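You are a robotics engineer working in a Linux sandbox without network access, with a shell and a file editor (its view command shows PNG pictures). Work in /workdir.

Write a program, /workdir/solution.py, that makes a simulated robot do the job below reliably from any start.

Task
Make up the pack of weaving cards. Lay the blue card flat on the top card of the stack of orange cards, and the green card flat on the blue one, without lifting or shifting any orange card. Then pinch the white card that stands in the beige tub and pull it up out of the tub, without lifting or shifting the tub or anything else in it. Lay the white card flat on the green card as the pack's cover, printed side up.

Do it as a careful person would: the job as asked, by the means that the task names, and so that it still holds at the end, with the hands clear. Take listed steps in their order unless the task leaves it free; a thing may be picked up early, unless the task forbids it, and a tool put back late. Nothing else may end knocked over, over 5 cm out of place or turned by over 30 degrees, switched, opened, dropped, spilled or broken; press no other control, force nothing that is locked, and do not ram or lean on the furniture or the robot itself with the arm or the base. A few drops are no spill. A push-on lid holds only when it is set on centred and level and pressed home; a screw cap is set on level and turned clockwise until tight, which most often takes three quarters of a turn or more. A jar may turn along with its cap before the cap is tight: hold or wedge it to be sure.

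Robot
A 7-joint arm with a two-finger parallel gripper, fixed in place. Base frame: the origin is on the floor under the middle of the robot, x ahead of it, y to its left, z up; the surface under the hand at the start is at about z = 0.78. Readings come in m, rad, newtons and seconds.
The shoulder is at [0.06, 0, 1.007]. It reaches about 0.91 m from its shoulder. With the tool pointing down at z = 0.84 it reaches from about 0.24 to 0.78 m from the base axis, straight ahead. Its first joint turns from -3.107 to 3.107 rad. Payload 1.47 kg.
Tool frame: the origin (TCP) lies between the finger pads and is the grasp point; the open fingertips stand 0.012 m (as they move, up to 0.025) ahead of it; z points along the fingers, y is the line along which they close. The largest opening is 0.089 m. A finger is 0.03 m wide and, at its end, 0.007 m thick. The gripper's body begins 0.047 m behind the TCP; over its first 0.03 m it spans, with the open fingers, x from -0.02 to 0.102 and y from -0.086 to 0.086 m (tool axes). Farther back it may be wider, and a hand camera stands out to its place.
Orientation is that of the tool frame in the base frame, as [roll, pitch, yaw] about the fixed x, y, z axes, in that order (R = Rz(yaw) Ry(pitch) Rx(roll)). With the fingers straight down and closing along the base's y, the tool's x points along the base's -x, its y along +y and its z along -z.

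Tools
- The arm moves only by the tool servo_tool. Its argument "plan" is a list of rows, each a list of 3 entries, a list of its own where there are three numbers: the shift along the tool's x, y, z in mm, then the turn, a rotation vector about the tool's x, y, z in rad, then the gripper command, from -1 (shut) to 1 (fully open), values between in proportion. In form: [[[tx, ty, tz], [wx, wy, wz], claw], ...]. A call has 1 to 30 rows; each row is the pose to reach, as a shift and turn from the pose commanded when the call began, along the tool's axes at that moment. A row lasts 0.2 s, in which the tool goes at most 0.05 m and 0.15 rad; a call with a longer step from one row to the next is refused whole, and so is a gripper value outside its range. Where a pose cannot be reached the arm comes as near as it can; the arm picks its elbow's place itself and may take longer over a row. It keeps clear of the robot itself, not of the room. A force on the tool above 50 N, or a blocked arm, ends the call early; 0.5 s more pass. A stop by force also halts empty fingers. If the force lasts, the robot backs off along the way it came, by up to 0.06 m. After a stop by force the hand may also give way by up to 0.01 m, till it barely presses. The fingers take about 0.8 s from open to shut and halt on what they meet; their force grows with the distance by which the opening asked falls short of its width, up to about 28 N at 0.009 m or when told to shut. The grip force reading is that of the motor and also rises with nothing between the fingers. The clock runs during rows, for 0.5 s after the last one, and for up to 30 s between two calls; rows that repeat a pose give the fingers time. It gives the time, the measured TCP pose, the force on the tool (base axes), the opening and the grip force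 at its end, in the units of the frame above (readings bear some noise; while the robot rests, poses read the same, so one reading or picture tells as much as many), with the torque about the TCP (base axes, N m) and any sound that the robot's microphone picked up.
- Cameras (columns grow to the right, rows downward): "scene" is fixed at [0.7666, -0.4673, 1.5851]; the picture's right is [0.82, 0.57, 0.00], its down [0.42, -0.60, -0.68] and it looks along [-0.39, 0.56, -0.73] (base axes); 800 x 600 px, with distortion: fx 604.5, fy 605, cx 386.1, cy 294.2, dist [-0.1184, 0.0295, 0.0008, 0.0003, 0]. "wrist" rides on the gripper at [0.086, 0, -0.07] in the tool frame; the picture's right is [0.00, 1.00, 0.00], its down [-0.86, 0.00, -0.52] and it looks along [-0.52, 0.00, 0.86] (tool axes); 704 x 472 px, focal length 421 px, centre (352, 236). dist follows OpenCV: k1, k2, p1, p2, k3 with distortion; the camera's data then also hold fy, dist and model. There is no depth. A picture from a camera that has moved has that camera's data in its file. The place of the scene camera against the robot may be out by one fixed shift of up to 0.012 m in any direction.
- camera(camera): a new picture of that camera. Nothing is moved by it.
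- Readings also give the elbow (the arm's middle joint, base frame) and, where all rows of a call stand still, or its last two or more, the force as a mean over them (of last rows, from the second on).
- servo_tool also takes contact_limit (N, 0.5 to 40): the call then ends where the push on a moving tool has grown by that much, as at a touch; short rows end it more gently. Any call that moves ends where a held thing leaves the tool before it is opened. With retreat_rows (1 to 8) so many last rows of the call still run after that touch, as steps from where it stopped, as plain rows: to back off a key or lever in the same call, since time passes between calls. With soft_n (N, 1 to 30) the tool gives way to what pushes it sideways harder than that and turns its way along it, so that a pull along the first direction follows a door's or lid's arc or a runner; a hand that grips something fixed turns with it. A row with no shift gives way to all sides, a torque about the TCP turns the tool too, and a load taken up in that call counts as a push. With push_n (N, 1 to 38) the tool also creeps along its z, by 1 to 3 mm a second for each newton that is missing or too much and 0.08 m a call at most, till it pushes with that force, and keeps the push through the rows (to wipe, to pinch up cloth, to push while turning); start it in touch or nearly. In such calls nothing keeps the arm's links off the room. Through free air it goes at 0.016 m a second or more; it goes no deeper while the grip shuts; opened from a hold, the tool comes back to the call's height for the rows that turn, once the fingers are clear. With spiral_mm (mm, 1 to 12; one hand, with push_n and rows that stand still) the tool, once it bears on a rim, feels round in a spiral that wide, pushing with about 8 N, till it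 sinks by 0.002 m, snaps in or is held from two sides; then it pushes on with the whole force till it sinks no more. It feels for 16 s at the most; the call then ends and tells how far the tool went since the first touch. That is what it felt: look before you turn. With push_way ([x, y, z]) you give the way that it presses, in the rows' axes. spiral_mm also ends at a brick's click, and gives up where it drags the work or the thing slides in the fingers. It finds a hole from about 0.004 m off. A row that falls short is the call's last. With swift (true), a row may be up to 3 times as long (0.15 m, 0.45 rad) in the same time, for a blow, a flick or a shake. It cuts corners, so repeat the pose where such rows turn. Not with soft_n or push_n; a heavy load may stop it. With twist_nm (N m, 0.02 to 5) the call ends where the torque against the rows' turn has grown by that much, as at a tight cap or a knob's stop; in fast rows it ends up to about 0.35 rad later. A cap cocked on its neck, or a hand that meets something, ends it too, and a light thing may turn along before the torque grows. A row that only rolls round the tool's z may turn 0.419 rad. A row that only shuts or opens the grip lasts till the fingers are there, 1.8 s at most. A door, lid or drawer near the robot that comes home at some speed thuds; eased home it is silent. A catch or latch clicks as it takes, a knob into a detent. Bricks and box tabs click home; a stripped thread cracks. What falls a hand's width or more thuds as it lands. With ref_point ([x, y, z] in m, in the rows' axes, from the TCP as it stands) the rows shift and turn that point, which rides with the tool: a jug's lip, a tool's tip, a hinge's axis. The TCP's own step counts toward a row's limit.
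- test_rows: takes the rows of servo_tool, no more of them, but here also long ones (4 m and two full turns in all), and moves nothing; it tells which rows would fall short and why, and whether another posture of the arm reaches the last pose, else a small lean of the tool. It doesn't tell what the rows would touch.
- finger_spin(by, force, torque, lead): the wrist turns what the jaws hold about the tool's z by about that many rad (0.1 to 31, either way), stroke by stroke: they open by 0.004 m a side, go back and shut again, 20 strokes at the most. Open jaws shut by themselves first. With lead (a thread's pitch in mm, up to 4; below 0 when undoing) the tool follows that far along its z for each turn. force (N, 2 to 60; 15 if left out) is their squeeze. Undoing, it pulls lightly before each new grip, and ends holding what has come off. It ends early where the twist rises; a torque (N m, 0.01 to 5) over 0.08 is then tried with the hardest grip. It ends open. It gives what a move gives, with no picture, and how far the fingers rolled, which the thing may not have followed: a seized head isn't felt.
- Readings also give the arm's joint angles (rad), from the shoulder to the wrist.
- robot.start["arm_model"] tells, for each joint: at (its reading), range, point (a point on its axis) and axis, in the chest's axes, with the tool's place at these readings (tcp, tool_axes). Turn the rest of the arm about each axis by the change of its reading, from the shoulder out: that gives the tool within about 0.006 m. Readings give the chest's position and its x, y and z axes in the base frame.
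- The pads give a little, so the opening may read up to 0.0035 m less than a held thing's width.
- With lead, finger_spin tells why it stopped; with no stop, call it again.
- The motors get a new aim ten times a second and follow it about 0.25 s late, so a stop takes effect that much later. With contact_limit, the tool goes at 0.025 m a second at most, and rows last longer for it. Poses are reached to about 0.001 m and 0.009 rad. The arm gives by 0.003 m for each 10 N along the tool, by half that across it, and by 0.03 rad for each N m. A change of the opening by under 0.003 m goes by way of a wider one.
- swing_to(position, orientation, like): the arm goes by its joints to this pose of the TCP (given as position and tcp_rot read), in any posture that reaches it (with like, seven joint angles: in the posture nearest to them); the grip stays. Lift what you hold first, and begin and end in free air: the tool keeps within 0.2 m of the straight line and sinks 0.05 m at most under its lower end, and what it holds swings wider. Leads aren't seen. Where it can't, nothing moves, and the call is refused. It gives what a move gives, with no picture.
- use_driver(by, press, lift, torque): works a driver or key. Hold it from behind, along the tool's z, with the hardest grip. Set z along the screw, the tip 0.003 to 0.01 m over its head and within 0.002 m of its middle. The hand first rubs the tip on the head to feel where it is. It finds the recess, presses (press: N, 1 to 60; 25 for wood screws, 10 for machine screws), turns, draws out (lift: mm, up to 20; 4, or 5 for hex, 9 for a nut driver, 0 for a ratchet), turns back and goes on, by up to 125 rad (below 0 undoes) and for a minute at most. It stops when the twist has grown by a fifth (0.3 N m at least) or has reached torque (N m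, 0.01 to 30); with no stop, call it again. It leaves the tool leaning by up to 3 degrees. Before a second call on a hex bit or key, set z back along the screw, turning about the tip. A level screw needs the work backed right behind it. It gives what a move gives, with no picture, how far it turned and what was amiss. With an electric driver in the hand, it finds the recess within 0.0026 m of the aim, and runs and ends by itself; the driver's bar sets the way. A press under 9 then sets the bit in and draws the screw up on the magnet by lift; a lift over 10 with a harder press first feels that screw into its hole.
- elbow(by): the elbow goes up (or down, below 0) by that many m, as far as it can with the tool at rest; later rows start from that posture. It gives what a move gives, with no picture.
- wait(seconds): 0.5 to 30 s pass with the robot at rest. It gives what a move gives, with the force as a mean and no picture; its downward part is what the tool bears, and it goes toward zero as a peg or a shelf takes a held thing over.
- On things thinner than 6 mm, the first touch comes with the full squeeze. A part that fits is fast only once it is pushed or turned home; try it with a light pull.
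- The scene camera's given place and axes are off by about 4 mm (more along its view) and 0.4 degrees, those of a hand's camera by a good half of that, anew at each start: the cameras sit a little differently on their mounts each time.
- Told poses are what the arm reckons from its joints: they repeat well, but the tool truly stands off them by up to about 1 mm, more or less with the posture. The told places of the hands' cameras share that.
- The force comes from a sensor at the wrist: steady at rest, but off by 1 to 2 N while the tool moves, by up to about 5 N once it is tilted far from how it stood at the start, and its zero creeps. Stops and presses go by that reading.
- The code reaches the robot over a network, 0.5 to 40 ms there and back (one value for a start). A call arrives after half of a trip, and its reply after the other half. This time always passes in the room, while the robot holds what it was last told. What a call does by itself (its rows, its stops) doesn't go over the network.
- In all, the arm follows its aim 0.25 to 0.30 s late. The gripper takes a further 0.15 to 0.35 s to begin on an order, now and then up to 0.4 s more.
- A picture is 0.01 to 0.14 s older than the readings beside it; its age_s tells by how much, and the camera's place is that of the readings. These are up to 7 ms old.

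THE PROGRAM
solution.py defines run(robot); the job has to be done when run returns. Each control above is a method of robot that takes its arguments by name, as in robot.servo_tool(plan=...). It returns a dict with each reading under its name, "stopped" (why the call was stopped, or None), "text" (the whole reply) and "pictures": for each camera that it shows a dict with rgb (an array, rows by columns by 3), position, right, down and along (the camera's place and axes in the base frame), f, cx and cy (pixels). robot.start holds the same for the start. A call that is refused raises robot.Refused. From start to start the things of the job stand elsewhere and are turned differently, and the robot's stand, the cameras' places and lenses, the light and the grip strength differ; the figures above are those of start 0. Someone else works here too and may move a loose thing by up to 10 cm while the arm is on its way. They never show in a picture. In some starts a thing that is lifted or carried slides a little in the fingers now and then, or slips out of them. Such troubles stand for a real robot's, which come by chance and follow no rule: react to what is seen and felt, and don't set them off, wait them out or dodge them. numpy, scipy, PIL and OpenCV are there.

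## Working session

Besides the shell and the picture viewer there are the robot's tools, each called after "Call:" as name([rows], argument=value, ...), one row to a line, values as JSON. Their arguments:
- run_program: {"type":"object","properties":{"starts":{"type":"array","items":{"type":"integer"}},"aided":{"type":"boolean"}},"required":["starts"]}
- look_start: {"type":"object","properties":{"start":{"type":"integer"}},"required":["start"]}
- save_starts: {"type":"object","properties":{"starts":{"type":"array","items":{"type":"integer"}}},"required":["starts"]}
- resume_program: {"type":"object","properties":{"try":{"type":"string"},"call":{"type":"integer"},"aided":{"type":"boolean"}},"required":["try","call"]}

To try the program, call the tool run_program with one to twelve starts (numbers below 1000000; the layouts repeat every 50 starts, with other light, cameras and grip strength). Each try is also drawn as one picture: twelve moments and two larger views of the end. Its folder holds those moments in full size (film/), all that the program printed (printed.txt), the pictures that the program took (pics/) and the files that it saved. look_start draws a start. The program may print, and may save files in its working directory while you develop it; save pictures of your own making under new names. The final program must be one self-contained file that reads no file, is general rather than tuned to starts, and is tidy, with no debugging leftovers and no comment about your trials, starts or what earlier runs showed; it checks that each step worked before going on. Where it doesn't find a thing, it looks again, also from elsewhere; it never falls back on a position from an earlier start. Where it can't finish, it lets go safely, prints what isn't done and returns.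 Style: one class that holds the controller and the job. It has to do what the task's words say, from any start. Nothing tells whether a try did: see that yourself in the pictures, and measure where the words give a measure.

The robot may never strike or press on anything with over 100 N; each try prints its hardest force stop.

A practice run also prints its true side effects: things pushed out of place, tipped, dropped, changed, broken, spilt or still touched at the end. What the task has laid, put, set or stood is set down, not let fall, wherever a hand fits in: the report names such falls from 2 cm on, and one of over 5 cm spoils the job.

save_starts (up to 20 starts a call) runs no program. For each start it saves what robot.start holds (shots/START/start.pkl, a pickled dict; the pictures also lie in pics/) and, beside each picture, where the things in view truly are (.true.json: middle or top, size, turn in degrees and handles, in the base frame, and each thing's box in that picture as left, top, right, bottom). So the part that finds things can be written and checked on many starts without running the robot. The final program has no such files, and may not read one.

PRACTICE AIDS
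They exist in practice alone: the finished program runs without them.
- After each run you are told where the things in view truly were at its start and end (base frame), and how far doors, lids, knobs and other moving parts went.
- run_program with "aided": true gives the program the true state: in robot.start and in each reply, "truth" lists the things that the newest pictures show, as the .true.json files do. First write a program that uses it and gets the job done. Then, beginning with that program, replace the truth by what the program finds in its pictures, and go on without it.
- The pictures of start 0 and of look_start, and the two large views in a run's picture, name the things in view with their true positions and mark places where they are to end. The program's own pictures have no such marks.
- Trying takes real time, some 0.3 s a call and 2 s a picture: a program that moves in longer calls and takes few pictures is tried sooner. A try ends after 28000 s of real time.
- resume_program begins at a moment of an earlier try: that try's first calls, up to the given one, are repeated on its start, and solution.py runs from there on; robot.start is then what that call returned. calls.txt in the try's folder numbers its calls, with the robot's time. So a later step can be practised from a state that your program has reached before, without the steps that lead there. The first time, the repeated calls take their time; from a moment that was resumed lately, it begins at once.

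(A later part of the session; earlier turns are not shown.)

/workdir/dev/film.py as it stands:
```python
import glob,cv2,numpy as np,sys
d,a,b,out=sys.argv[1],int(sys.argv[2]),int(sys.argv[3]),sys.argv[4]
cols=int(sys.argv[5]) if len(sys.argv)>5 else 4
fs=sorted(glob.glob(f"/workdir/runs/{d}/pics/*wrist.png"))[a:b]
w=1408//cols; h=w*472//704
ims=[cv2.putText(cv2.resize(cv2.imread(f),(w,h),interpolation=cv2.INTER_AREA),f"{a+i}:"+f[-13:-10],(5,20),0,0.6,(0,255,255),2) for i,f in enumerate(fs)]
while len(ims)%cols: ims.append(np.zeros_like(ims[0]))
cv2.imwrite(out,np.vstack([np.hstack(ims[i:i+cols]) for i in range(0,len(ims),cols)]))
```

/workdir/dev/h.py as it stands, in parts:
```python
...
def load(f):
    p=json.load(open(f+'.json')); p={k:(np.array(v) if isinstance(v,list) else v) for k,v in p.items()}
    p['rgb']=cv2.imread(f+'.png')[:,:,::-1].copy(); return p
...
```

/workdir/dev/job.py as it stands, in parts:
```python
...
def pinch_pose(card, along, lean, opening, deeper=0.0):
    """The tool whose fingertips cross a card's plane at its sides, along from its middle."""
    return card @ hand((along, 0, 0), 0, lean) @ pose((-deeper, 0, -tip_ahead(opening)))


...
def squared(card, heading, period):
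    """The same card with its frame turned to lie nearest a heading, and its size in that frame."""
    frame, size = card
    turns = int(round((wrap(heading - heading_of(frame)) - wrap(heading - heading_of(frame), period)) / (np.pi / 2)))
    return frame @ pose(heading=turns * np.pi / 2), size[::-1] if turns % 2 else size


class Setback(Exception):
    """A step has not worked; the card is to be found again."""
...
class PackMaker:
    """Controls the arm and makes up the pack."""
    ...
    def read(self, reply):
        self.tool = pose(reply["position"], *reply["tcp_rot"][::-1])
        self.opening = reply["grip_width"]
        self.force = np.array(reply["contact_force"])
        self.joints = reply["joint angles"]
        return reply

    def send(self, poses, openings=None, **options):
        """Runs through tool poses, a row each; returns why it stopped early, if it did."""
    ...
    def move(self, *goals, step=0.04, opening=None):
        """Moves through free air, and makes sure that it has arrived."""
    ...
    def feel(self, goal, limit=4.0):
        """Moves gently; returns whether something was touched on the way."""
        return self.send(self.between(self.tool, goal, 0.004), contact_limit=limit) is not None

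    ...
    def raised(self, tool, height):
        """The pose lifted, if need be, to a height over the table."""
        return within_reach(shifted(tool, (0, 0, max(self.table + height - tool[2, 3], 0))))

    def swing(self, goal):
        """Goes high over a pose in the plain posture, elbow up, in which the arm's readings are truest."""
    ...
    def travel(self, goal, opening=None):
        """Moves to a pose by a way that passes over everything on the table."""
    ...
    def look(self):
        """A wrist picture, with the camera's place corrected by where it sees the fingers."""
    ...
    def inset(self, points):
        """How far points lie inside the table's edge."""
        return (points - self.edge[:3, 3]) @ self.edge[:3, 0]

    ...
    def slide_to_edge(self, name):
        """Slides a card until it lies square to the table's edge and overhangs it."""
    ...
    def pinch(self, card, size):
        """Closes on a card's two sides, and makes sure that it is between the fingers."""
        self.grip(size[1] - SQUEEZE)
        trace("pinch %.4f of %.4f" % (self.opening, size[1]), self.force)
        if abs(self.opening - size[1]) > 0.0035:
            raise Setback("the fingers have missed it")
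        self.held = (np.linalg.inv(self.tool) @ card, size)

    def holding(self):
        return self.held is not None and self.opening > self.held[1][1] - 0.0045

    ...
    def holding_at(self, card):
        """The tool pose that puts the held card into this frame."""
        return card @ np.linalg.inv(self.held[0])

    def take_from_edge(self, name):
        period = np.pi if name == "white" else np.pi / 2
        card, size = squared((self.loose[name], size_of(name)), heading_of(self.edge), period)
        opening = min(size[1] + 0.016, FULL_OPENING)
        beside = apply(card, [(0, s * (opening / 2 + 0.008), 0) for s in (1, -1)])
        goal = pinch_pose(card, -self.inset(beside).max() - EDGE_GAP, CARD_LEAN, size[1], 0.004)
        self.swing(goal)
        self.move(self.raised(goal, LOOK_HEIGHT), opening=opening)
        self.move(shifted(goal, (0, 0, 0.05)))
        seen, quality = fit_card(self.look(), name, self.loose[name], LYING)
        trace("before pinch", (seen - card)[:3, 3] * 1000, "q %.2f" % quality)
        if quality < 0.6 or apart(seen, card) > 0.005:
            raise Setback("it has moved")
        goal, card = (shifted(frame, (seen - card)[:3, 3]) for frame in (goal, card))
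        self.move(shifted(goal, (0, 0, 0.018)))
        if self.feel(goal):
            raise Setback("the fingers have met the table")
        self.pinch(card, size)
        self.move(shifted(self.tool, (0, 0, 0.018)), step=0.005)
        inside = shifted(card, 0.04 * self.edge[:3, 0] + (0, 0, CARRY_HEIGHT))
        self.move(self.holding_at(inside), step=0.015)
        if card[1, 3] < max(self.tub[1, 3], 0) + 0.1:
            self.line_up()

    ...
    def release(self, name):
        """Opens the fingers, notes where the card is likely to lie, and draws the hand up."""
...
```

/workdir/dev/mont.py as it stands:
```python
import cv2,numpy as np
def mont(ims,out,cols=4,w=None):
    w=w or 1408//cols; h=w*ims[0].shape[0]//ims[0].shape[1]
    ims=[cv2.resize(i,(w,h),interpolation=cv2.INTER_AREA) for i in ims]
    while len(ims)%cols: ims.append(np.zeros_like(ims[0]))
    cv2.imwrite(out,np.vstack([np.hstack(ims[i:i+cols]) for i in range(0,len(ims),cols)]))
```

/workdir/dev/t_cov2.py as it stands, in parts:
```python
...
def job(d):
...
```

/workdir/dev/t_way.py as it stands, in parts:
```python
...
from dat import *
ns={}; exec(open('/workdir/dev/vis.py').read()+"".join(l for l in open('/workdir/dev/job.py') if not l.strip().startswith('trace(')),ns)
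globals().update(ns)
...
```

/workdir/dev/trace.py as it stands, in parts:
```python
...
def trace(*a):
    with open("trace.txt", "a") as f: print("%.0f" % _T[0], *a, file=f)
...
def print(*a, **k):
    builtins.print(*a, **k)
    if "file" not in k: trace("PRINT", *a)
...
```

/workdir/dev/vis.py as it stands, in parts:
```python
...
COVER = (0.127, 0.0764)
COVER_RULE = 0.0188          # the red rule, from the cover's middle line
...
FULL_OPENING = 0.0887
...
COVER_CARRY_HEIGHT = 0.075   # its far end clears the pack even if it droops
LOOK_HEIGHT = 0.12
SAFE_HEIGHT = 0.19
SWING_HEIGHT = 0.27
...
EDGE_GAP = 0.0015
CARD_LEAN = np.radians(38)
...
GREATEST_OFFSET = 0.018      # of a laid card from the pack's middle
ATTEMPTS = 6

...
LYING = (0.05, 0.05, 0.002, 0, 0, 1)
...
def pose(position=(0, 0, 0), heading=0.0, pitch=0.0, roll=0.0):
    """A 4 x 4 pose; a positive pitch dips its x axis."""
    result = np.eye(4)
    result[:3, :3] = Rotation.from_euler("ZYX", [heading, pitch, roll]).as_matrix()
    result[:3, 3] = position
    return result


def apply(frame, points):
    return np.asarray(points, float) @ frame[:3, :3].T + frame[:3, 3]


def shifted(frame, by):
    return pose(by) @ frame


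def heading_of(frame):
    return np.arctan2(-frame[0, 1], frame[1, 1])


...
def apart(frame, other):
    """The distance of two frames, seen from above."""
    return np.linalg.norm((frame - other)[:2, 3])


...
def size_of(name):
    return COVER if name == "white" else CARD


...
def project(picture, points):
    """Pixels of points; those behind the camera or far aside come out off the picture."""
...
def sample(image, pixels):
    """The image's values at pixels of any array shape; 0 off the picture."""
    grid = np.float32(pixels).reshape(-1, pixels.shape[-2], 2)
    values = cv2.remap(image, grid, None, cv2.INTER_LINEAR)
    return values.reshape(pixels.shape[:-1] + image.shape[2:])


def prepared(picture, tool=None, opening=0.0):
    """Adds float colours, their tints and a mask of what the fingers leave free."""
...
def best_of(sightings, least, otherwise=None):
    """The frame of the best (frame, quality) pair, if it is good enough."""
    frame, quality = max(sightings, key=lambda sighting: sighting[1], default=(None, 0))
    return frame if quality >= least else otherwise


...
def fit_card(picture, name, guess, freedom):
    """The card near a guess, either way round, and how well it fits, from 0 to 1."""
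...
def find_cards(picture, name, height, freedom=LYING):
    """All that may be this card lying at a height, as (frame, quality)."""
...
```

View /tmp/f.png

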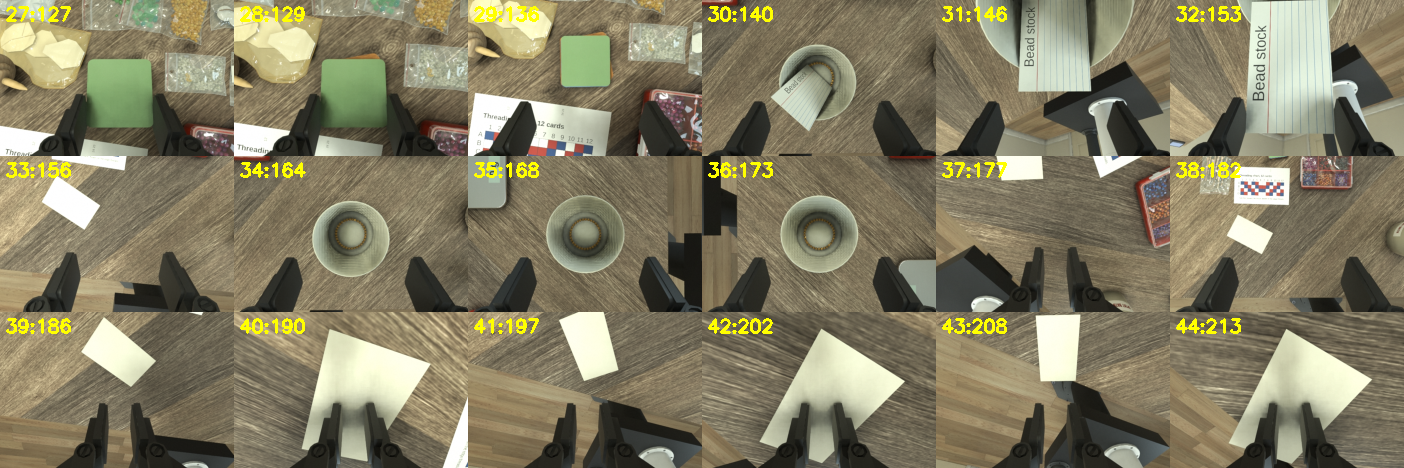

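```bash
cd /workdir; grep -n "^def " dev/vis.py; sed -n '/^def shows_print/,/^def edge_on/p' dev/vis.py; sed -n '/^def find_held_card/,/^$/p' dev/vis.py
```

```text
71:def pose(position=(0, 0, 0), heading=0.0, pitch=0.0, roll=0.0):
79:def apply(frame, points):
83:def shifted(frame, by):
87:def heading_of(frame):
91:def tilt_of(frame):
95:def apart(frame, other):
100:def wrap(angle, period=2 * np.pi):
104:def unit(heading):
108:def size_of(name):
112:def tip_ahead(opening):
117:def segment(start, end, outward, count):
124:def rectangle(size, corner, count=14):
131:def circle(radius, count=120):
136:def finger_outline(opening):
147:def camera_pose(picture):
153:def project(picture, points):
170:def onto_plane(picture, pixels, height):
178:def sample(image, pixels):
185:def prepared(picture, tool=None, opening=0.0):
201:def colour_cast(pictures):
208:def balanced(picture, cast):
212:def colour_mask(picture, name):
227:def tint_of(picture, name):
232:def edge_search(picture, frame, outline, reach, tint=None):
265:def fit_outline(picture, frame, outline, freedom, reaches, tint=None):
293:def boldness(picture, frame, outline):
299:def promise(picture, frame, outline, reach, tint=None):
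305:def soundest(picture, fits, outline, tint=None):
310:def best_fit(picture, guesses, outline, freedom, reach, tint=None):
318:def best_along(picture, fit, outline, freedom):
326:def best_of(sightings, least, otherwise=None):
332:def patch(frame, size, count=9):
338:def without(picture, card, size):
344:def share(picture, mask, points):
351:def pale_shapes(picture, height, outline, headings):
378:def coloured_patches(picture, name, height):
388:def fit_card(picture, name, guess, freedom):
404:def agreement(picture, name, card):
413:def find_cards(picture, name, height, freedom=LYING):
422:def find_edge(pictures, guess, reach, length, turn, cell):
450:def find_tubs(picture, height):
457:def find_charts(picture, height):
465:def edge_on(picture, card):
471:def find_standing_cover(picture, tub):
481:def refit_standing_cover(picture, cover):
490:def find_held_card(picture, name, card, size):
503:def shows_print(picture, cover):
512:def bare_wood(picture, points):
527:def grid_at(height):
531:def distance_from(point):
535:def values_under(values, card, size):
541:def depth_within(sheet, points):
547:def crowding(distance, wanted):
552:def cheapest_route(start, cost, end_cost):
570:def length_of(points):
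574:def resampled(points, step, limit=np.inf):
def shows_print(picture, cover):
    """Whether the white card's red rule is on the side in view."""
    along, across = np.meshgrid(np.linspace(-0.05, 0.02, 30), np.arange(-0.033, 0.033, 0.00025), indexing="ij")
    profile = sample(picture["colour"], project(picture, apply(cover, np.stack([along, across, 0 * along], -1))))
    redness = np.log(profile[..., 0].mean(0) + 4) - np.log(profile[..., 1].mean(0) + 4)
    redness -= ndimage.median_filter(redness, 25)
    return redness[np.abs(np.abs(across[0]) - COVER_RULE) < 0.003].max() > 0.03


def bare_wood(picture, points):
    """Which points of the table's plane have the colour that most of the picture has."""
    pixels = project(picture, points)
    seen = sample(picture["free"], pixels) > 0.5
    tints = np.stack([sample(cv2.GaussianBlur(layer, (0, 0), 2.5), pixels)
                      for layer in (picture["red"], picture["blue"], np.log(picture["light"]))], -1)
    return seen & np.all(np.abs(tints - np.median(tints[seen], 0)) < (0.085, 0.11, 0.6), -1)


# ---------------------------------------------------------------- planning

CELL = 0.01
GRID = np.stack(np.meshgrid(np.arange(0.1, 0.95, CELL), np.arange(-0.7, 0.8, CELL), indexing="ij"), -1)


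def grid_at(height):
    return np.dstack([GRID, np.full(GRID.shape[:2], height)])


def distance_from(point):
    return np.linalg.norm(GRID - point[:2], axis=-1)


def values_under(values, card, size):
    """The grid's values at points all over a card."""
    cells = (patch(card, size)[..., :2] - GRID[0, 0]) / CELL
    return sample(np.float32(values), cells[..., ::-1])


def depth_within(sheet, points):
    """How far points lie inside the outline of a (frame, size); less than 0 outside it."""
    frame, size = sheet
    return np.min(np.divide(size, 2) - np.abs(apply(np.linalg.inv(frame), points)[..., :2]), -1)


def crowding(distance, wanted):
    """A cost that grows steeply where a distance is less than wanted."""
    return (np.maximum(wanted - distance, 0) / 0.01) ** 2


def cheapest_route(start, cost, end_cost):
    """The points of the grid's cheapest way from start to wherever it is cheapest to end."""
    index = np.arange(cost.size).reshape(cost.shape)
    tails, heads, weights = [], [], []
    for i, j in ((1, 0), (0, 1), (1, 1), (1, -1), (2, 1), (2, -1), (1, 2), (1, -2)):
        tail, head = index[2:-2, 2:-2].ravel(), np.roll(index, (-i, -j), (0, 1))[2:-2, 2:-2].ravel()
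        tails.append(tail)
        heads.append(head)
        weights.append(np.hypot(i, j) * CELL * (cost.flat[tail] + cost.flat[head]) / 2)
    graph = sparse.csr_matrix((np.concatenate(weights), (np.concatenate(tails), np.concatenate(heads))),
                              (cost.size, cost.size))
    total, before = dijkstra(graph, False, np.argmin(distance_from(start)), return_predecessors=True)
    cells = [np.argmin(total + end_cost.ravel())]
    while before[cells[-1]] >= 0:
        cells.append(before[cells[-1]])
    return GRID.reshape(-1, 2)[cells[::-1]]


def length_of(points):
    return np.linalg.norm(np.diff(points, axis=0), axis=1).sum()


def resampled(points, step, limit=np.inf):
    """Evenly spaced points along a polyline, from its start and for limit at most."""
    reached = np.r_[0, np.cumsum(np.linalg.norm(np.diff(points, axis=0), axis=1))]
    length = min(reached[-1], limit)
    stations = np.linspace(0, length, max(int(np.ceil(length / step - 1e-6)), 1) + 1)
    return np.stack([np.interp(stations, reached, column) for column in np.transpose(points)], -1)
def find_held_card(picture, name, card, size):
    """The card in the fingers, where it may have slid out and drooped."""
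    outline, tint = rectangle(size, 0.007), tint_of(picture, name)
    unmoved = fit_outline(picture, card, outline, PINCHED, (8, 4, 3, 2), tint)
    if unmoved[1] > 0.95:
        return unmoved
    guesses = [card @ pose((along - size[0] / 2, 0, -down), 0, pitch) @ pose((size[0] / 2, 0, 0))
               for along in np.arange(-0.004, 0.021, 0.004) for down in (-0.004, 0, 0.004, 0.008)
               for pitch in np.radians(np.arange(-10, 41, 5))]
    slid = best_fit(picture, guesses, outline, PINCHED, 10, tint)
    return slid if slid[1] > unmoved[1] + 0.12 else unmoved
```

```bash
cd /workdir; cat dev/trace.py; cat dev/build.sh; cat dev/mkexp11.py; cat dev/exp12.py; python3 - <<'E'
import pickle,glob,numpy as np
f=sorted(glob.glob('/workdir/shots/*/start.pkl'))[0]
s=pickle.load(open(f,'rb'))
m=s['arm_model']
print(m if not isinstance(m,dict) else {k:v for k,v in m.items()})
E
ls shots | tr '\n' ' '
```

```text
np.set_printoptions(precision=3, suppress=True, linewidth=200)
_T = [0]
def trace(*a):
    with open("trace.txt", "a") as f: print("%.0f" % _T[0], *a, file=f)
_read = PackMaker.read
def _r(self, reply):
    _T[0] = reply["time_s"]
    if reply.get("stopped") or "out of reach" in reply.get("text", ""): trace("STOP", (reply.get("stopped") or "")[8:62], reply["position"], reply["contact_force"], reply["joint angles"], [l for l in reply["text"].split("\n") if "reach" in l])
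    with open("joints.txt", "a") as f: builtins.print("%.1f" % _T[0], reply["position"], reply["joint angles"], reply["elbow"], reply["contact_force"], reply["grip_width"], reply["finger_force"], file=f)
    return _read(self, reply)
PackMaker.read = _r
import builtins
def print(*a, **k):
    builtins.print(*a, **k)
    if "file" not in k: trace("PRINT", *a)
import pickle
_look = PackMaker.look
_L = []
def _l(self):
    p = _look(self)
    _L.append(dict({k: v for k, v in p.items() if k in ("position", "right", "down", "along", "f", "cx", "cy")}, tool=self.tool, opening=self.opening, held=self.held, t=_T[0], table=self.table, cast=self.cast, pack=self.pack, edge=self.edge, tub=self.tub, loose=dict(self.loose)))
    pickle.dump(_L, open("looks.pkl", "wb"))
    trace("   look", len(_L) - 1) if 0 else None
    return p
PackMaker.look = _l
def run(robot):
    m = PackMaker(robot); m.run()
    if m.tub is not None: m.look_down(m.tub[:3, 3], 0.25)
cd /workdir/dev && cat vis.py job.py trace.py > ../solution.py && python3 -c "import ast;ast.parse(open('../solution.py').read())"
import sys
body=open(sys.argv[1]).read()
src="".join(open("/workdir/dev/"+f).read() for f in("vis.py","job.py","trace.py"))
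src+="\nP=dict(%s)\n"%(sys.argv[2] if len(sys.argv)>2 else "")+body
open("/workdir/solution.py","w").write(src)
_carry = PackMaker.carry
_done = []
def _c(self, name):
    if _done or name != P["name"]: return _carry(self, name)
    _done.append(1)
    base = self.loose["green"] if P["on"] == "green" else self.pack
    self.move(self.holding_at(pose((*(base[:2, 3] + P["off"]), self.table + P.get("h", 0.03)), P.get("hd", 0.1))))
    trace("TEST drop")
    w = self.held[1][1]
    self.grip(w + 0.011); self.grip(w - 0.008)
    raise Setback("test drop")
PackMaker.carry = _c
def run(robot):
    robot.start["pictures"] = robot.camera(camera="wrist")["pictures"]
    m = PackMaker(robot); m.to_lay = P["lay"]; m.run()
{'at': [-1.64864, -0.78505, 0.83409, 2.13803, 0.55152, 1.59122, 2.1684], 'range': [[-3.05433, 3.05433], [-2.02458, 2.05949], [-3.05433, 3.05433], [-0.05236, 3.15905], [-3.05433, 3.05433], [-1.65806, 3.10669], [-3.05433, 3.05433]], 'point': [[0.06, 0.0, 0.0], [0.06, 0.0, 0.0], [0.0761, 0.2065, 0.2073], [0.1129, 0.1786, 0.2322], [0.3382, -0.0807, 0.3052], [0.3382, -0.0807, 0.3052], [0.381, -0.1435, 0.2082]], 'axis': [[0.0, 0.0, 1.0], [0.997, -0.0778, 0.0], [0.055, 0.7047, 0.7074], [0.7106, 0.4701, -0.5235], [0.562, -0.8269, 0.0204], [0.8271, 0.5621, 0.0004], [0.0003, 0.0002, -1.0]], 'slides': [False, False, False, False, False, False, False], 'tcp': [0.381, -0.1435, 0.0584], 'tool_axes': [[-1.0, 0.0007, -0.0003], [0.0007, 1.0, 0.0002], [0.0003, 0.0002, -1.0]]}
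0 1 10 11 12 13 14 15 16 17 18 19 2 20 21 22 23 24 25 26 27 28 29 3 30 31 32 33 34 35 36 37 38 39 4 40 41 42 43 44 45 46 47 48 49 5 6 7 8 9 
```

```bash
cd /workdir; python3 - <<'E'
import sys,glob,cv2; sys.path.insert(0,'dev')
from mont import mont
ims=[]
for r in sorted(glob.glob('runs/080_*'))+sorted(glob.glob('runs/079_*')):
    im=cv2.imread(sorted(glob.glob(r+'/film/*.png'))[0]); cv2.putText(im,r.split('start')[1],(10,50),0,1.6,(0,0,255),4); ims.append(im)
mont(ims,'/tmp/st.png',6)
E
```

```text
(no output)
```

View /tmp/st.png

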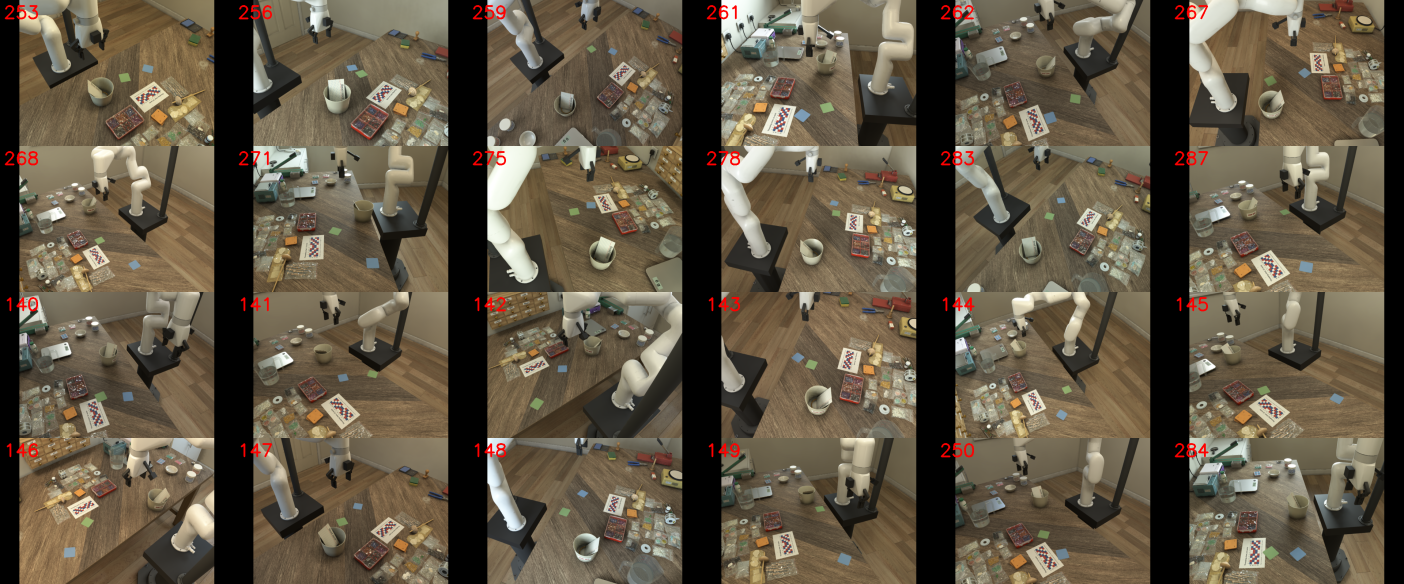

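```bash
cd /workdir; cat dev/dat.py; grep -l "white at" runs/*/trace.txt | tr '\n' ' '; grep -l "The white card" runs/*/printed.txt | tr '\n' ' '; sed -n '/^def prepared/,/^def colour_cast/p' dev/vis.py; ls runs/080_start283/pics | sed -n 1,4p; cat runs/080_start283/pics/440_wrist.json
```

```text
import sys,pickle,time;sys.path.insert(0,'/workdir/dev')
from vis import *
from mont import mont
np.set_printoptions(precision=2,suppress=True,linewidth=200)
def tool(p,r):
    T=np.eye(4);T[:3,:3]=Rotation.from_euler('xyz',r).as_matrix();T[:3,3]=p;return T
def data(s):
    V,T=pickle.load(open(f'/workdir/dev/data/{s}.pkl','rb'))
    d=pickle.load(open(f'/workdir/shots/{s}/start.pkl','rb'));T0=tool(d['position'],d['tcp_rot'])
    F,q=fit_outline([prepared(d['pictures']['wrist'])],T0,finger_outline(d['grip_width']),(0.005,0.005,0.005,0.004,0.004,0.004),(24,12,5,3,2))
    E=np.linalg.inv(F)@T0;out={}
    for k,v in V.items():
        t=tool(v['tcp'],v['rot']);M=t@E@np.linalg.inv(t);v=dict(v)
        v['position']=apply(M,v['position'])
        for a in('right','down','along'):v[a]=M[:3,:3]@v[a]
        out[k]=prepared(v,t,v['w'])
    return out,T
def draw(im,p,F,o,c=(0,0,255)):
    for a in project(p,apply(F,o[:,0])): cv2.circle(im,tuple(np.int32(np.clip(a,-1e4,1e4)*8+0.5)),8,c,-1,16,3)
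S=[1,2,4,6,13,38]
import glob
def looks(run):
    d=glob.glob(f'/workdir/runs/{run}')[0];L=pickle.load(open(d+'/looks.pkl','rb'));f=sorted(glob.glob(d+'/pics/*wrist.png'))[1:]
    for l,n in zip(L,f): l['file']=n
    return L
def pic(l):
    return balanced(prepared(dict(l,rgb=cv2.imread(l['file'])[:,:,::-1].copy()),l['tool'],l['opening']),l.get('cast',np.zeros(2,np.float32)))
runs/025_start29/trace.txt runs/025_start30/trace.txt runs/037_start14/trace.txt runs/047_start79/trace.txt runs/047_start82/trace.txt runs/025_start24/printed.txt runs/025_start29/printed.txt runs/025_start30/printed.txt runs/037_start1/printed.txt runs/037_start14/printed.txt runs/041_start66/printed.txt runs/047_start79/printed.txt runs/047_start82/printed.txt runs/050_start88/printed.txt runs/056_start121/printed.txt runs/058_start169/printed.txt runs/068_start155/printed.txt runs/080_start283/printed.txt def prepared(picture, tool=None, opening=0.0):
    """Adds float colours, their tints and a mask of what the fingers leave free."""
    colour = np.float32(picture["rgb"])
    smooth = cv2.GaussianBlur(colour, (0, 0), 1.2) + 4
    free = np.zeros(colour.shape[:2], np.float32)
    free[2:-2, 2:-2] = 1
    if tool is not None:
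        half, tip = opening / 2, tip_ahead(opening)
        for s in (1, -1):
            corners = [(x, s * (half + y), tip + z) for x in (-0.018, 0.018)
                       for y, z in ((-0.001, 0.001), (0.009, 0.001), (-0.001, -0.055), (0.027, -0.055))]
            cv2.fillConvexPoly(free, cv2.convexHull(np.int32(project(picture, apply(tool, corners)))), 0)
    return dict(picture, colour=colour, free=free, light=smooth[..., 1],
                red=np.log(smooth[..., 0] / smooth[..., 1]), blue=np.log(smooth[..., 2] / smooth[..., 1]))


def colour_cast(pictures):
000_scene.json
000_scene.png
000_wrist.json
000_wrist.png
{"position": [0.2813, 0.3693, 0.9507], "right": [0.001, -1.0, -0.0019], "down": [-0.9932, -0.0008, -0.1162], "along": [0.1162, 0.0021, -0.9932], "f": 420.9, "cx": 352.0, "cy": 236.0, "age_s": 0.04}
```

```bash
cd /workdir; cat > dev/t_pr.py <<'E'
# redness of the rule for the white card lying at the edge, in pre-pinch pictures
import sys,json; sys.path.insert(0,'/workdir/dev')
from dat import *
def red(picture,cover):
    along, across = np.meshgrid(np.linspace(-0.05, 0.02, 30), np.arange(-0.033, 0.033, 0.00025), indexing="ij")
    profile = sample(picture["colour"], project(picture, apply(cover, np.stack([along, across, 0 * along], -1))))
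    r = np.log(profile[..., 0].mean(0) + 4) - np.log(profile[..., 1].mean(0) + 4)
    r -= ndimage.median_filter(r, 25)
    return r[np.abs(np.abs(across[0]) - COVER_RULE) < 0.003].max(), np.median(profile[...,1])
for run in '025_start29 025_start30 037_start14 047_start79 047_start82 068_start155 080_start283'.split():
    fs=sorted(glob.glob(f'/workdir/runs/{run}/pics/*wrist.png'))
    for f in fs[25:]:
        j=json.load(open(f[:-4]+'.json'))
        if not (j['position'][0]<0.36 and j['position'][2]<0.975 and abs(j['position'][1])>0.25 and j['along'][2]<-0.95): continue
        p=prepared(dict({k:np.array(v) for k,v in j.items()},rgb=cv2.imread(f)[:,:,::-1].copy()))
        c=best_of(find_cards(p,'white',0.7808),0.7)
        if c is not None: print(run,f[-13:-10],c[:3,3],'red %.3f level %.0f'%red(p,c))
E
python3 dev/t_pr.py
```

```text
037_start14 232 [0.3  0.37 0.78] red 0.287 level 229
037_start14 265 [0.31 0.37 0.78] red 0.285 level 218
037_start14 271 [0.33 0.35 0.78] red 0.001 level 204
068_start155 289 [0.31 0.35 0.78] red 0.369 level 254
080_start283 311 [0.3  0.37 0.78] red 0.001 level 253
080_start283 382 [0.31 0.36 0.78] red 0.001 level 255
080_start283 440 [0.31 0.37 0.78] red 0.001 level 253
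```

```bash
cd /workdir; python3 - <<'E'
import sys,cv2; sys.path.insert(0,'dev')
from mont import mont
mont([cv2.imread(f'runs/{r}/pics/{n}_wrist.png') for r,n in (('037_start14',265),('037_start14',271),('068_start155',289),('080_start283',440))],'/tmp/f.png',4)
E
```

```text
(no output)
```

View /tmp/f.png

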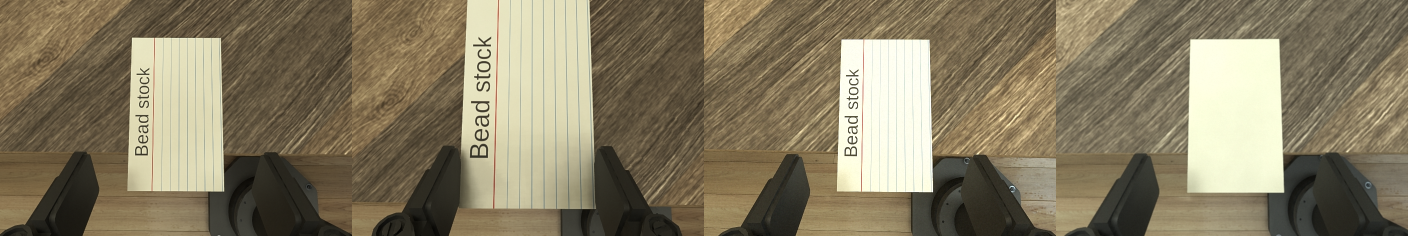

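```bash
cd /workdir; python3 - <<'E'
p='dev/job.py'
s=open(p).read()
old=s[s.index("    def take_from_edge(self, name):"):s.index("        self.move(shifted(goal, (0, 0, 0.018)))\n        if self.feel(goal):")]
new='''    def turn_over(self, card, along):
        """Turns the overhanging white card over and sets it back, with the hand level beyond the edge."""
        level = pinch_pose(card, along - 0.003, np.pi / 2, COVER[1])
        over, aloft = shifted(level, (0, 0, 0.025)), shifted(level, 0.035 * self.edge[:3, 0] + (0, 0, ROLL_HEIGHT))
        self.move(shifted(level, (0, 0, ROLL_HEIGHT)), over)
        if self.feel(level):
            raise Setback("the fingers have met the table")
        self.pinch(card, COVER)
        self.move(over, aloft, step=0.01)
        rolls = [pose(heading=angle) for angle in np.linspace(0, np.copysign(np.pi, -self.joints[6]), 24)]
        if self.send([aloft @ roll for roll in rolls]) or not self.holding():
            raise Setback("it has not come round in the fingers")
        self.move(over @ rolls[-1], step=0.01)
        self.feel(level @ rolls[-1], 2.5)
        trace("turned", (self.tool - level)[:3, 3] * 1000, self.force, self.joints)
        self.release("white")
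        self.move(aloft @ rolls[-1])
        self.send([aloft @ roll for roll in rolls[::-1]])

    def take_from_edge(self, name):
        period = np.pi if name == "white" else np.pi / 2
        card, size = squared((self.loose[name], size_of(name)), heading_of(self.edge), period)
        opening = min(size[1] + 0.016, FULL_OPENING)
        along = -self.inset(apply(card, [(0, s * (opening / 2 + 0.008), 0) for s in (1, -1)])).max() - EDGE_GAP
        goal = pinch_pose(card, along, CARD_LEAN, size[1], 0.004)
        self.swing(goal)
        self.move(self.raised(goal, LOOK_HEIGHT), opening=opening)
        self.move(shifted(goal, (0, 0, 0.05)))
        picture = self.look()
        seen, quality = fit_card(picture, name, self.loose[name], LYING)
        trace("before pinch", (seen - card)[:3, 3] * 1000, "q %.2f" % quality, name == "white" and shows_print(picture, seen))
        if quality < 0.6 or apart(seen, card) > 0.005:
            raise Setback("it has moved")
        goal, card = (shifted(frame, (seen - card)[:3, 3]) for frame in (goal, card))
        if name == "white" and not shows_print(picture, seen):
            self.turn_over(card, along)
            raise Setback("it lay face down and had to be turned over")
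'''
s=s.replace(old,new)
open(p,'w').write(s)
p='dev/vis.py'
s=open(p).read()
s=s.replace("LOOK_HEIGHT = 0.12\n","ROLL_HEIGHT = 0.075          # the open fingers clear the table as they roll\nLOOK_HEIGHT = 0.12\n").replace("ATTEMPTS = 6","ATTEMPTS = 8")
open(p,'w').write(s)
E
cat > dev/exp13.py <<'E'
# stages a face-down white card: puts it on the table, then turns it over once by force
_carry = PackMaker.carry
_done = []
_sp = shows_print
def _c(self, name):
    global shows_print
    if _done: return _carry(self, name)
    _done.append(1)
    goal = self.holding_at(pose((self.edge[0, 3] + 0.12, P.get("y", 0.42), self.table + 0.012), 0.0))
    self.travel(shifted(goal, (0, 0, 0.04))); self.feel(goal); self.release("white")
    self.slide_to_edge("white")
    shows_print = lambda *a: False
    try: self.take_from_edge("white")
    finally: shows_print = _sp
PackMaker.carry = _c
def run(robot):
    robot.start["pictures"] = robot.camera(camera="wrist")["pictures"]
    m = PackMaker(robot); m.to_lay = ["white"]; m.run()
E
python3 dev/mkexp11.py dev/exp13.py "y=0.42"; head -3 runs/080_start283/calls.txt
```

```text
1 2.8 s swing_to
2 3.5 s servo_tool
3 3.5 s camera
```

Call:
resume_program(try="080_start283", call=2)

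```text
start 283: the program ran to its end; ended at 254 s after 150 calls; force stops 0; side effects: none; picture: runs/081_start283/film.png
truly, at the start (base frame, m): blue card blank middle [0.367, 0.365, 0.78], turned -49.0 degrees; weaving card middle [0.749, 0.271, 0.789], turned -83.0 degrees; green card blank middle [0.378, 0.182, 0.78], turned 106.0 degrees; pasteboard stock card middle [0.44, -0.11, 0.845], turned -44.0 degrees; waste tub middle [0.459, -0.128, 0.828], turned -134.0 degrees
truly, at the end (base frame, m): blue card blank middle [0.366, 0.382, 0.78], turned -49.0 degrees; green card blank middle [0.378, 0.182, 0.78], turned 106.0 degrees; pasteboard stock card middle [0.749, 0.27, 0.79], turned 7.0 degrees; waste tub middle [0.459, -0.128, 0.828], turned -134.0 degrees; threading chart middle [0.633, 0.32, 0.78], its own corners [[0.577, 0.41, 0.78], [0.571, 0.234, 0.78], [0.689, 0.23, 0.78], [0.695, 0.406, 0.78]], 100% lying open; bead box lid middle [0.671, 0.123, 0.805], turned to -0.0 degrees (shut 0.0, open 170.0); clear seed bead bag middle [0.782, 0.182, 0.783], turned -90.0 degrees; red bead box middle [0.671, 0.12, 0.792], turned -91.0 degrees; drop spindle middle [0.77, 0.479, 0.796], turned -13.0 degrees; old shell piece bag middle [0.786, 0.373, 0.786], turned -90.0 degrees; green bead bag middle [0.855, 0.279, 0.786], turned -90.0 degrees; amber bead bag middle [0.858, 0.226, 0.786], turned -90.0 degrees; gold bugle bead bag middle [0.78, 0.116, 0.783], turned -90.0 degrees; lace bobbin bag middle [0.679, 0.467, 0.789], turned -90.0 degrees; shell disc bag middle [0.871, 0.144, 0.784], turned -90.0 degrees; bag of spare bags middle [0.859, 0.409, 0.782], turned -90.0 degrees
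truly, parts that move: bead box lid turns from 0 (shut) to 170 (open) degrees: -0 at the start, -0 to -0 on the way, -0 at the end
The white card: the card has left the fingers.
The pack is made up: blue, green and the white cover.
```

```bash
cd /workdir; cut -c1-220 runs/081_start283/trace.txt; n=$(ls runs/081_start283/pics | grep -c wrist.png); python3 dev/film.py 081_start283 $((n-24)) $n /tmp/f.png 6
```

```text
14 cast [-0.063  0.045]
20 on pack top orange [ 0.443 -0.516  1.302]
20 edge [0.27 0.1  0.78] tub [ 0.459 -0.128  0.875] pack [0.749 0.271 0.791] 6.664397732120737
25 tub [0.79]
25 cover [ 0.44  -0.11   0.847] [-44.102  59.735] q 1.00 True edge on False [-0.363, -0.51, -0.019, 2.576, 0.23, 0.684, -0.534]
30 cover close [ 0.44  -0.11   0.846] q 1.00 59.94782123347044 True
35 pinch 0.0759 of 0.0764 [-0.3  0.4  0.2]
39 hold [ 0.263 -0.093 -0.18 ] [-0.978 -0.397 -0.116] q 0.96 w 0.0759
42 hold [0.013 0.177 0.057] [-0.691  0.181  0.016] q 0.88 w 0.0759
68 white DRAW OFF [0.389 0.421 0.781] (array([0.366, 0.365, 0.781]), np.float64(131.24867009130665), (0.0584, 0.0612), 'depth', np.float64(13.748660896915547), 'way', np.float64(89.70809299172164))
102 white DRAW OFF [0.389 0.449 0.781] (array([0.366, 0.375, 0.781]), np.float64(131.46519801779263), (0.0584, 0.0612), 'depth', np.float64(1.6468970999560621), 'way', np.float64(89.52032726099677))
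135 white DRAW OFF [0.39  0.468 0.781] None
151 white at [0.376 0.513 0.781] inset 108.2 skew 1.9 berth [0.31 0.5 ] table 0.7799 overlap 0.00 room 49
168 white at [0.305 0.501 0.781] inset 34.2 skew 0.3 berth [0.31 0.5 ] table 0.7799 overlap 0.00 room 50
176 before pinch [ 0.089 -0.132  0.   ] q 1.00 False
183 pinch 0.0759 of 0.0764 [-1.3  0.1  1.4]
185 STOP in row 8: the held thing left the tool; the commanded  [0.2653, 0.5005, 0.8278] [-1.0, 0.2, 1.0] [1.682, 0.822, -0.026, 1.861, -1.47, 1.604, 2.683] []
185 PRINT The white card: the card has left the fingers.
197 tub [1.0]
197 cover [ 0.47  -0.116  0.839] [-142.61    48.958] q 0.50 False edge on False [-0.363, -0.51, -0.019, 2.576, 0.232, 0.681, -0.534]
203 tub [1.0, 0.09, 0.08]
203 cover [ 0.464 -0.109  0.846] [-115.676   54.32 ] q 0.59 False edge on False [-0.435, -0.262, 0.443, 2.292, -0.48, 1.129, 1.787]
212 tub [1.0]
212 cover [ 0.46  -0.143  0.846] [97.034 51.724] q 0.57 False edge on False [-0.641, 0.091, 0.016, 1.885, 0.433, 1.511, -2.299]
218 white at [0.305 0.5   0.781] inset 34.8 skew 0.4 berth [0.31 0.5 ] table 0.7799 overlap 0.00 room 49
227 before pinch [-0.285  0.006  0.   ] q 1.00 True
233 pinch 0.0759 of 0.0764 [-1.1  0.4  0.7]
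236 hold [ 0.296 -0.255  0.495] [0.039 0.069 0.001] q 1.00 w 0.0759
242 hold [-0.05   0.03  -2.849] [-0.197  3.569 -0.099] q 0.96 w 0.0759
242 dip 4.0 lacking -0.4
243 hold [0.071 0.036 0.131] [-0.15   0.188  0.027] q 1.00 w 0.0759
243 dip 4.0 lacking -0.0
246 down [ 0.049 -1.175  0.489] [-0.3 -0.1  0.2] [0.475, 0.695, -0.157, 1.768, -0.913, 0.075, 1.162]
250 on pack top orange None
250 laid white [(array([-0.007, -1.401,  0.   ]), 0, 1.0)]
254 PRINT The pack is made up: blue, green and the white cover.
```

View /tmp/f.png

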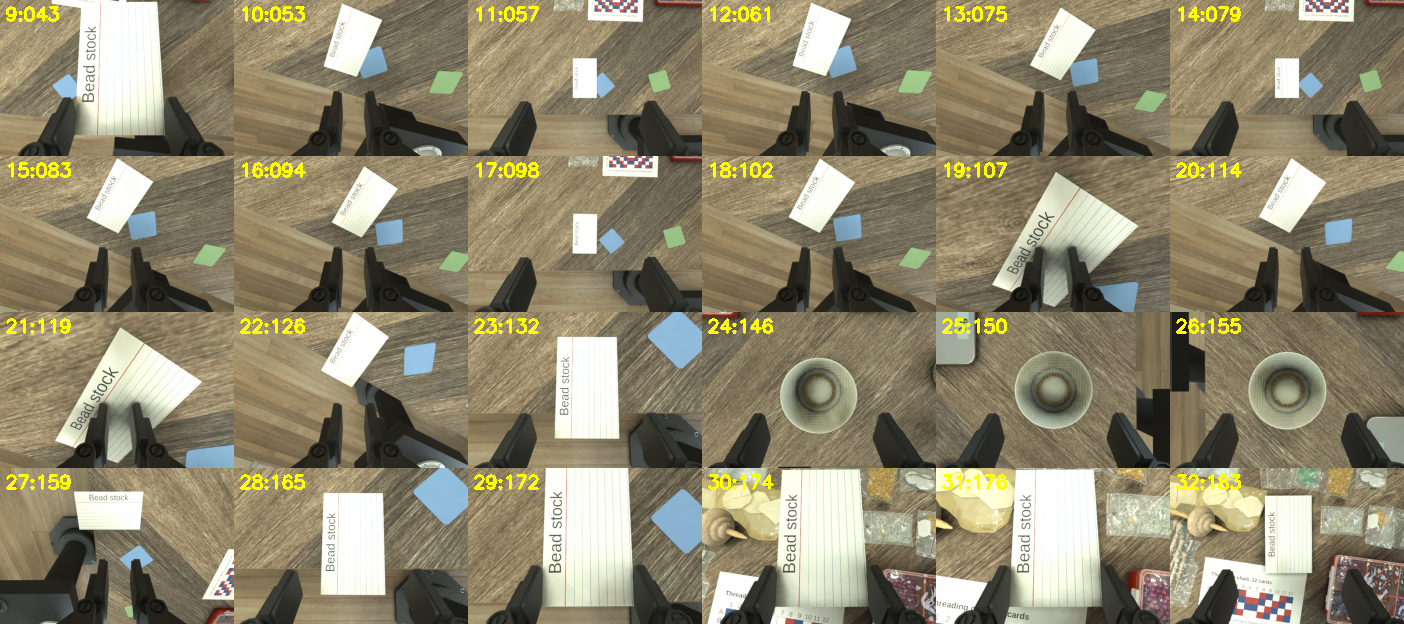

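```bash
cd /workdir; cat > dev/exp13.py <<'E'
# stages a face-down white card: puts it on the table, then turns it over once by force
_carry = PackMaker.carry
_done = []
_sp = shows_print
_to = PackMaker.turn_over
_tfe = PackMaker.take_from_edge
def _t(self, card, along):
    _to(self, card, along); _done.append(2)
def _e(self, name):
    global shows_print
    if 2 not in _done: shows_print = lambda *a: False
    try: _tfe(self, name)
    finally: shows_print = _sp
def _c(self, name):
    if _done: return _carry(self, name)
    _done.append(1)
    goal = self.holding_at(pose((self.edge[0, 3] + 0.10, P.get("y", 0.42), self.table + 0.012), 0.0))
    self.travel(shifted(goal, (0, 0, 0.04))); self.feel(goal); self.release("white")
    self.slide_to_edge("white")
    self.take_from_edge("white")
PackMaker.carry, PackMaker.turn_over, PackMaker.take_from_edge = _c, _t, _e
def run(robot):
    robot.start["pictures"] = robot.camera(camera="wrist")["pictures"]
    m = PackMaker(robot); m.to_lay = ["white"]; m.run()
E
python3 dev/mkexp11.py dev/exp13.py "y=0.42"
```

```text
(no output)
```

Call:
resume_program(try="080_start261", call=2)

```text
start 261: the program ran to its end; ended at 371 s after 220 calls; force stops 0; side effects: none; picture: runs/082_start261/film.png
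truly, at the start (base frame, m): blue card blank middle [0.481, 0.286, 0.78], turned 59.0 degrees; weaving card middle [0.699, 0.271, 0.789], turned -83.0 degrees; green card blank middle [0.365, 0.223, 0.78], turned -66.0 degrees; pasteboard stock card middle [0.377, -0.114, 0.845], turned 59.0 degrees; waste tub middle [0.391, -0.091, 0.828], turned -31.0 degrees; bead box lid middle [0.621, 0.123, 0.805], turned to -0.0 degrees (shut 0.0, open 170.0); red bead box middle [0.621, 0.12, 0.792], turned -91.0 degrees; brass bead bangle middle [0.391, -0.091, 0.787], turned -31.0 degrees; black bead bag middle [0.73, 0.065, 0.786], turned -90.0 degrees; gold bugle bead bag middle [0.73, 0.116, 0.783], turned -90.0 degrees; threading chart middle [0.583, 0.32, 0.78], its own corners [[0.527, 0.41, 0.78], [0.521, 0.234, 0.78], [0.639, 0.23, 0.78], [0.645, 0.406, 0.78]], 100% lying open; clear seed bead bag middle [0.732, 0.182, 0.783], turned -90.0 degrees; weaving card middle [0.699, 0.272, 0.788], turned -83.0 degrees; weaving card middle [0.7, 0.271, 0.786], turned -83.0 degrees; weaving card middle [0.702, 0.27, 0.783], turned -80.0 degrees; weaving card middle [0.703, 0.269, 0.781], turned -77.0 degrees
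truly, at the end (base frame, m): blue card blank middle [0.481, 0.286, 0.78], turned 59.0 degrees; green card blank middle [0.365, 0.223, 0.78], turned -66.0 degrees; pasteboard stock card middle [0.698, 0.272, 0.79], turned -173.0 degrees; waste tub middle [0.391, -0.091, 0.828], turned -31.0 degrees; threading chart middle [0.583, 0.32, 0.78], its own corners [[0.527, 0.41, 0.78], [0.521, 0.234, 0.78], [0.639, 0.23, 0.78], [0.645, 0.406, 0.78]], 100% lying open; bead box lid middle [0.621, 0.123, 0.805], turned to -0.0 degrees (shut 0.0, open 170.0); clear seed bead bag middle [0.732, 0.182, 0.783], turned -90.0 degrees; drop spindle middle [0.72, 0.479, 0.796], turned -13.0 degrees; old shell piece bag middle [0.736, 0.373, 0.786], turned -90.0 degrees; red bead box middle [0.621, 0.12, 0.792], turned -91.0 degrees; green bead bag middle [0.805, 0.279, 0.786], turned -90.0 degrees; amber bead bag middle [0.808, 0.226, 0.786], turned -90.0 degrees; gold bugle bead bag middle [0.73, 0.116, 0.783], turned -90.0 degrees; lace bobbin bag middle [0.629, 0.467, 0.789], turned -90.0 degrees; shell disc bag middle [0.821, 0.144, 0.784], turned -90.0 degrees; bag of spare bags middle [0.809, 0.409, 0.782], turned -90.0 degrees
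truly, parts that move: bead box lid turns from 0 (shut) to 170 (open) degrees: -0 at the start, -0 to -0 on the way, -0 at the end; bead scale tare button slides from 0 (shut) to 2 (open) mm: -0 at the start, -0 to -0 on the way, -0 at the end
The white card: its place in the fingers is unclear.
The white card: it lay face down and had to be turned over.
The pack is made up: blue, green and the white cover.
```

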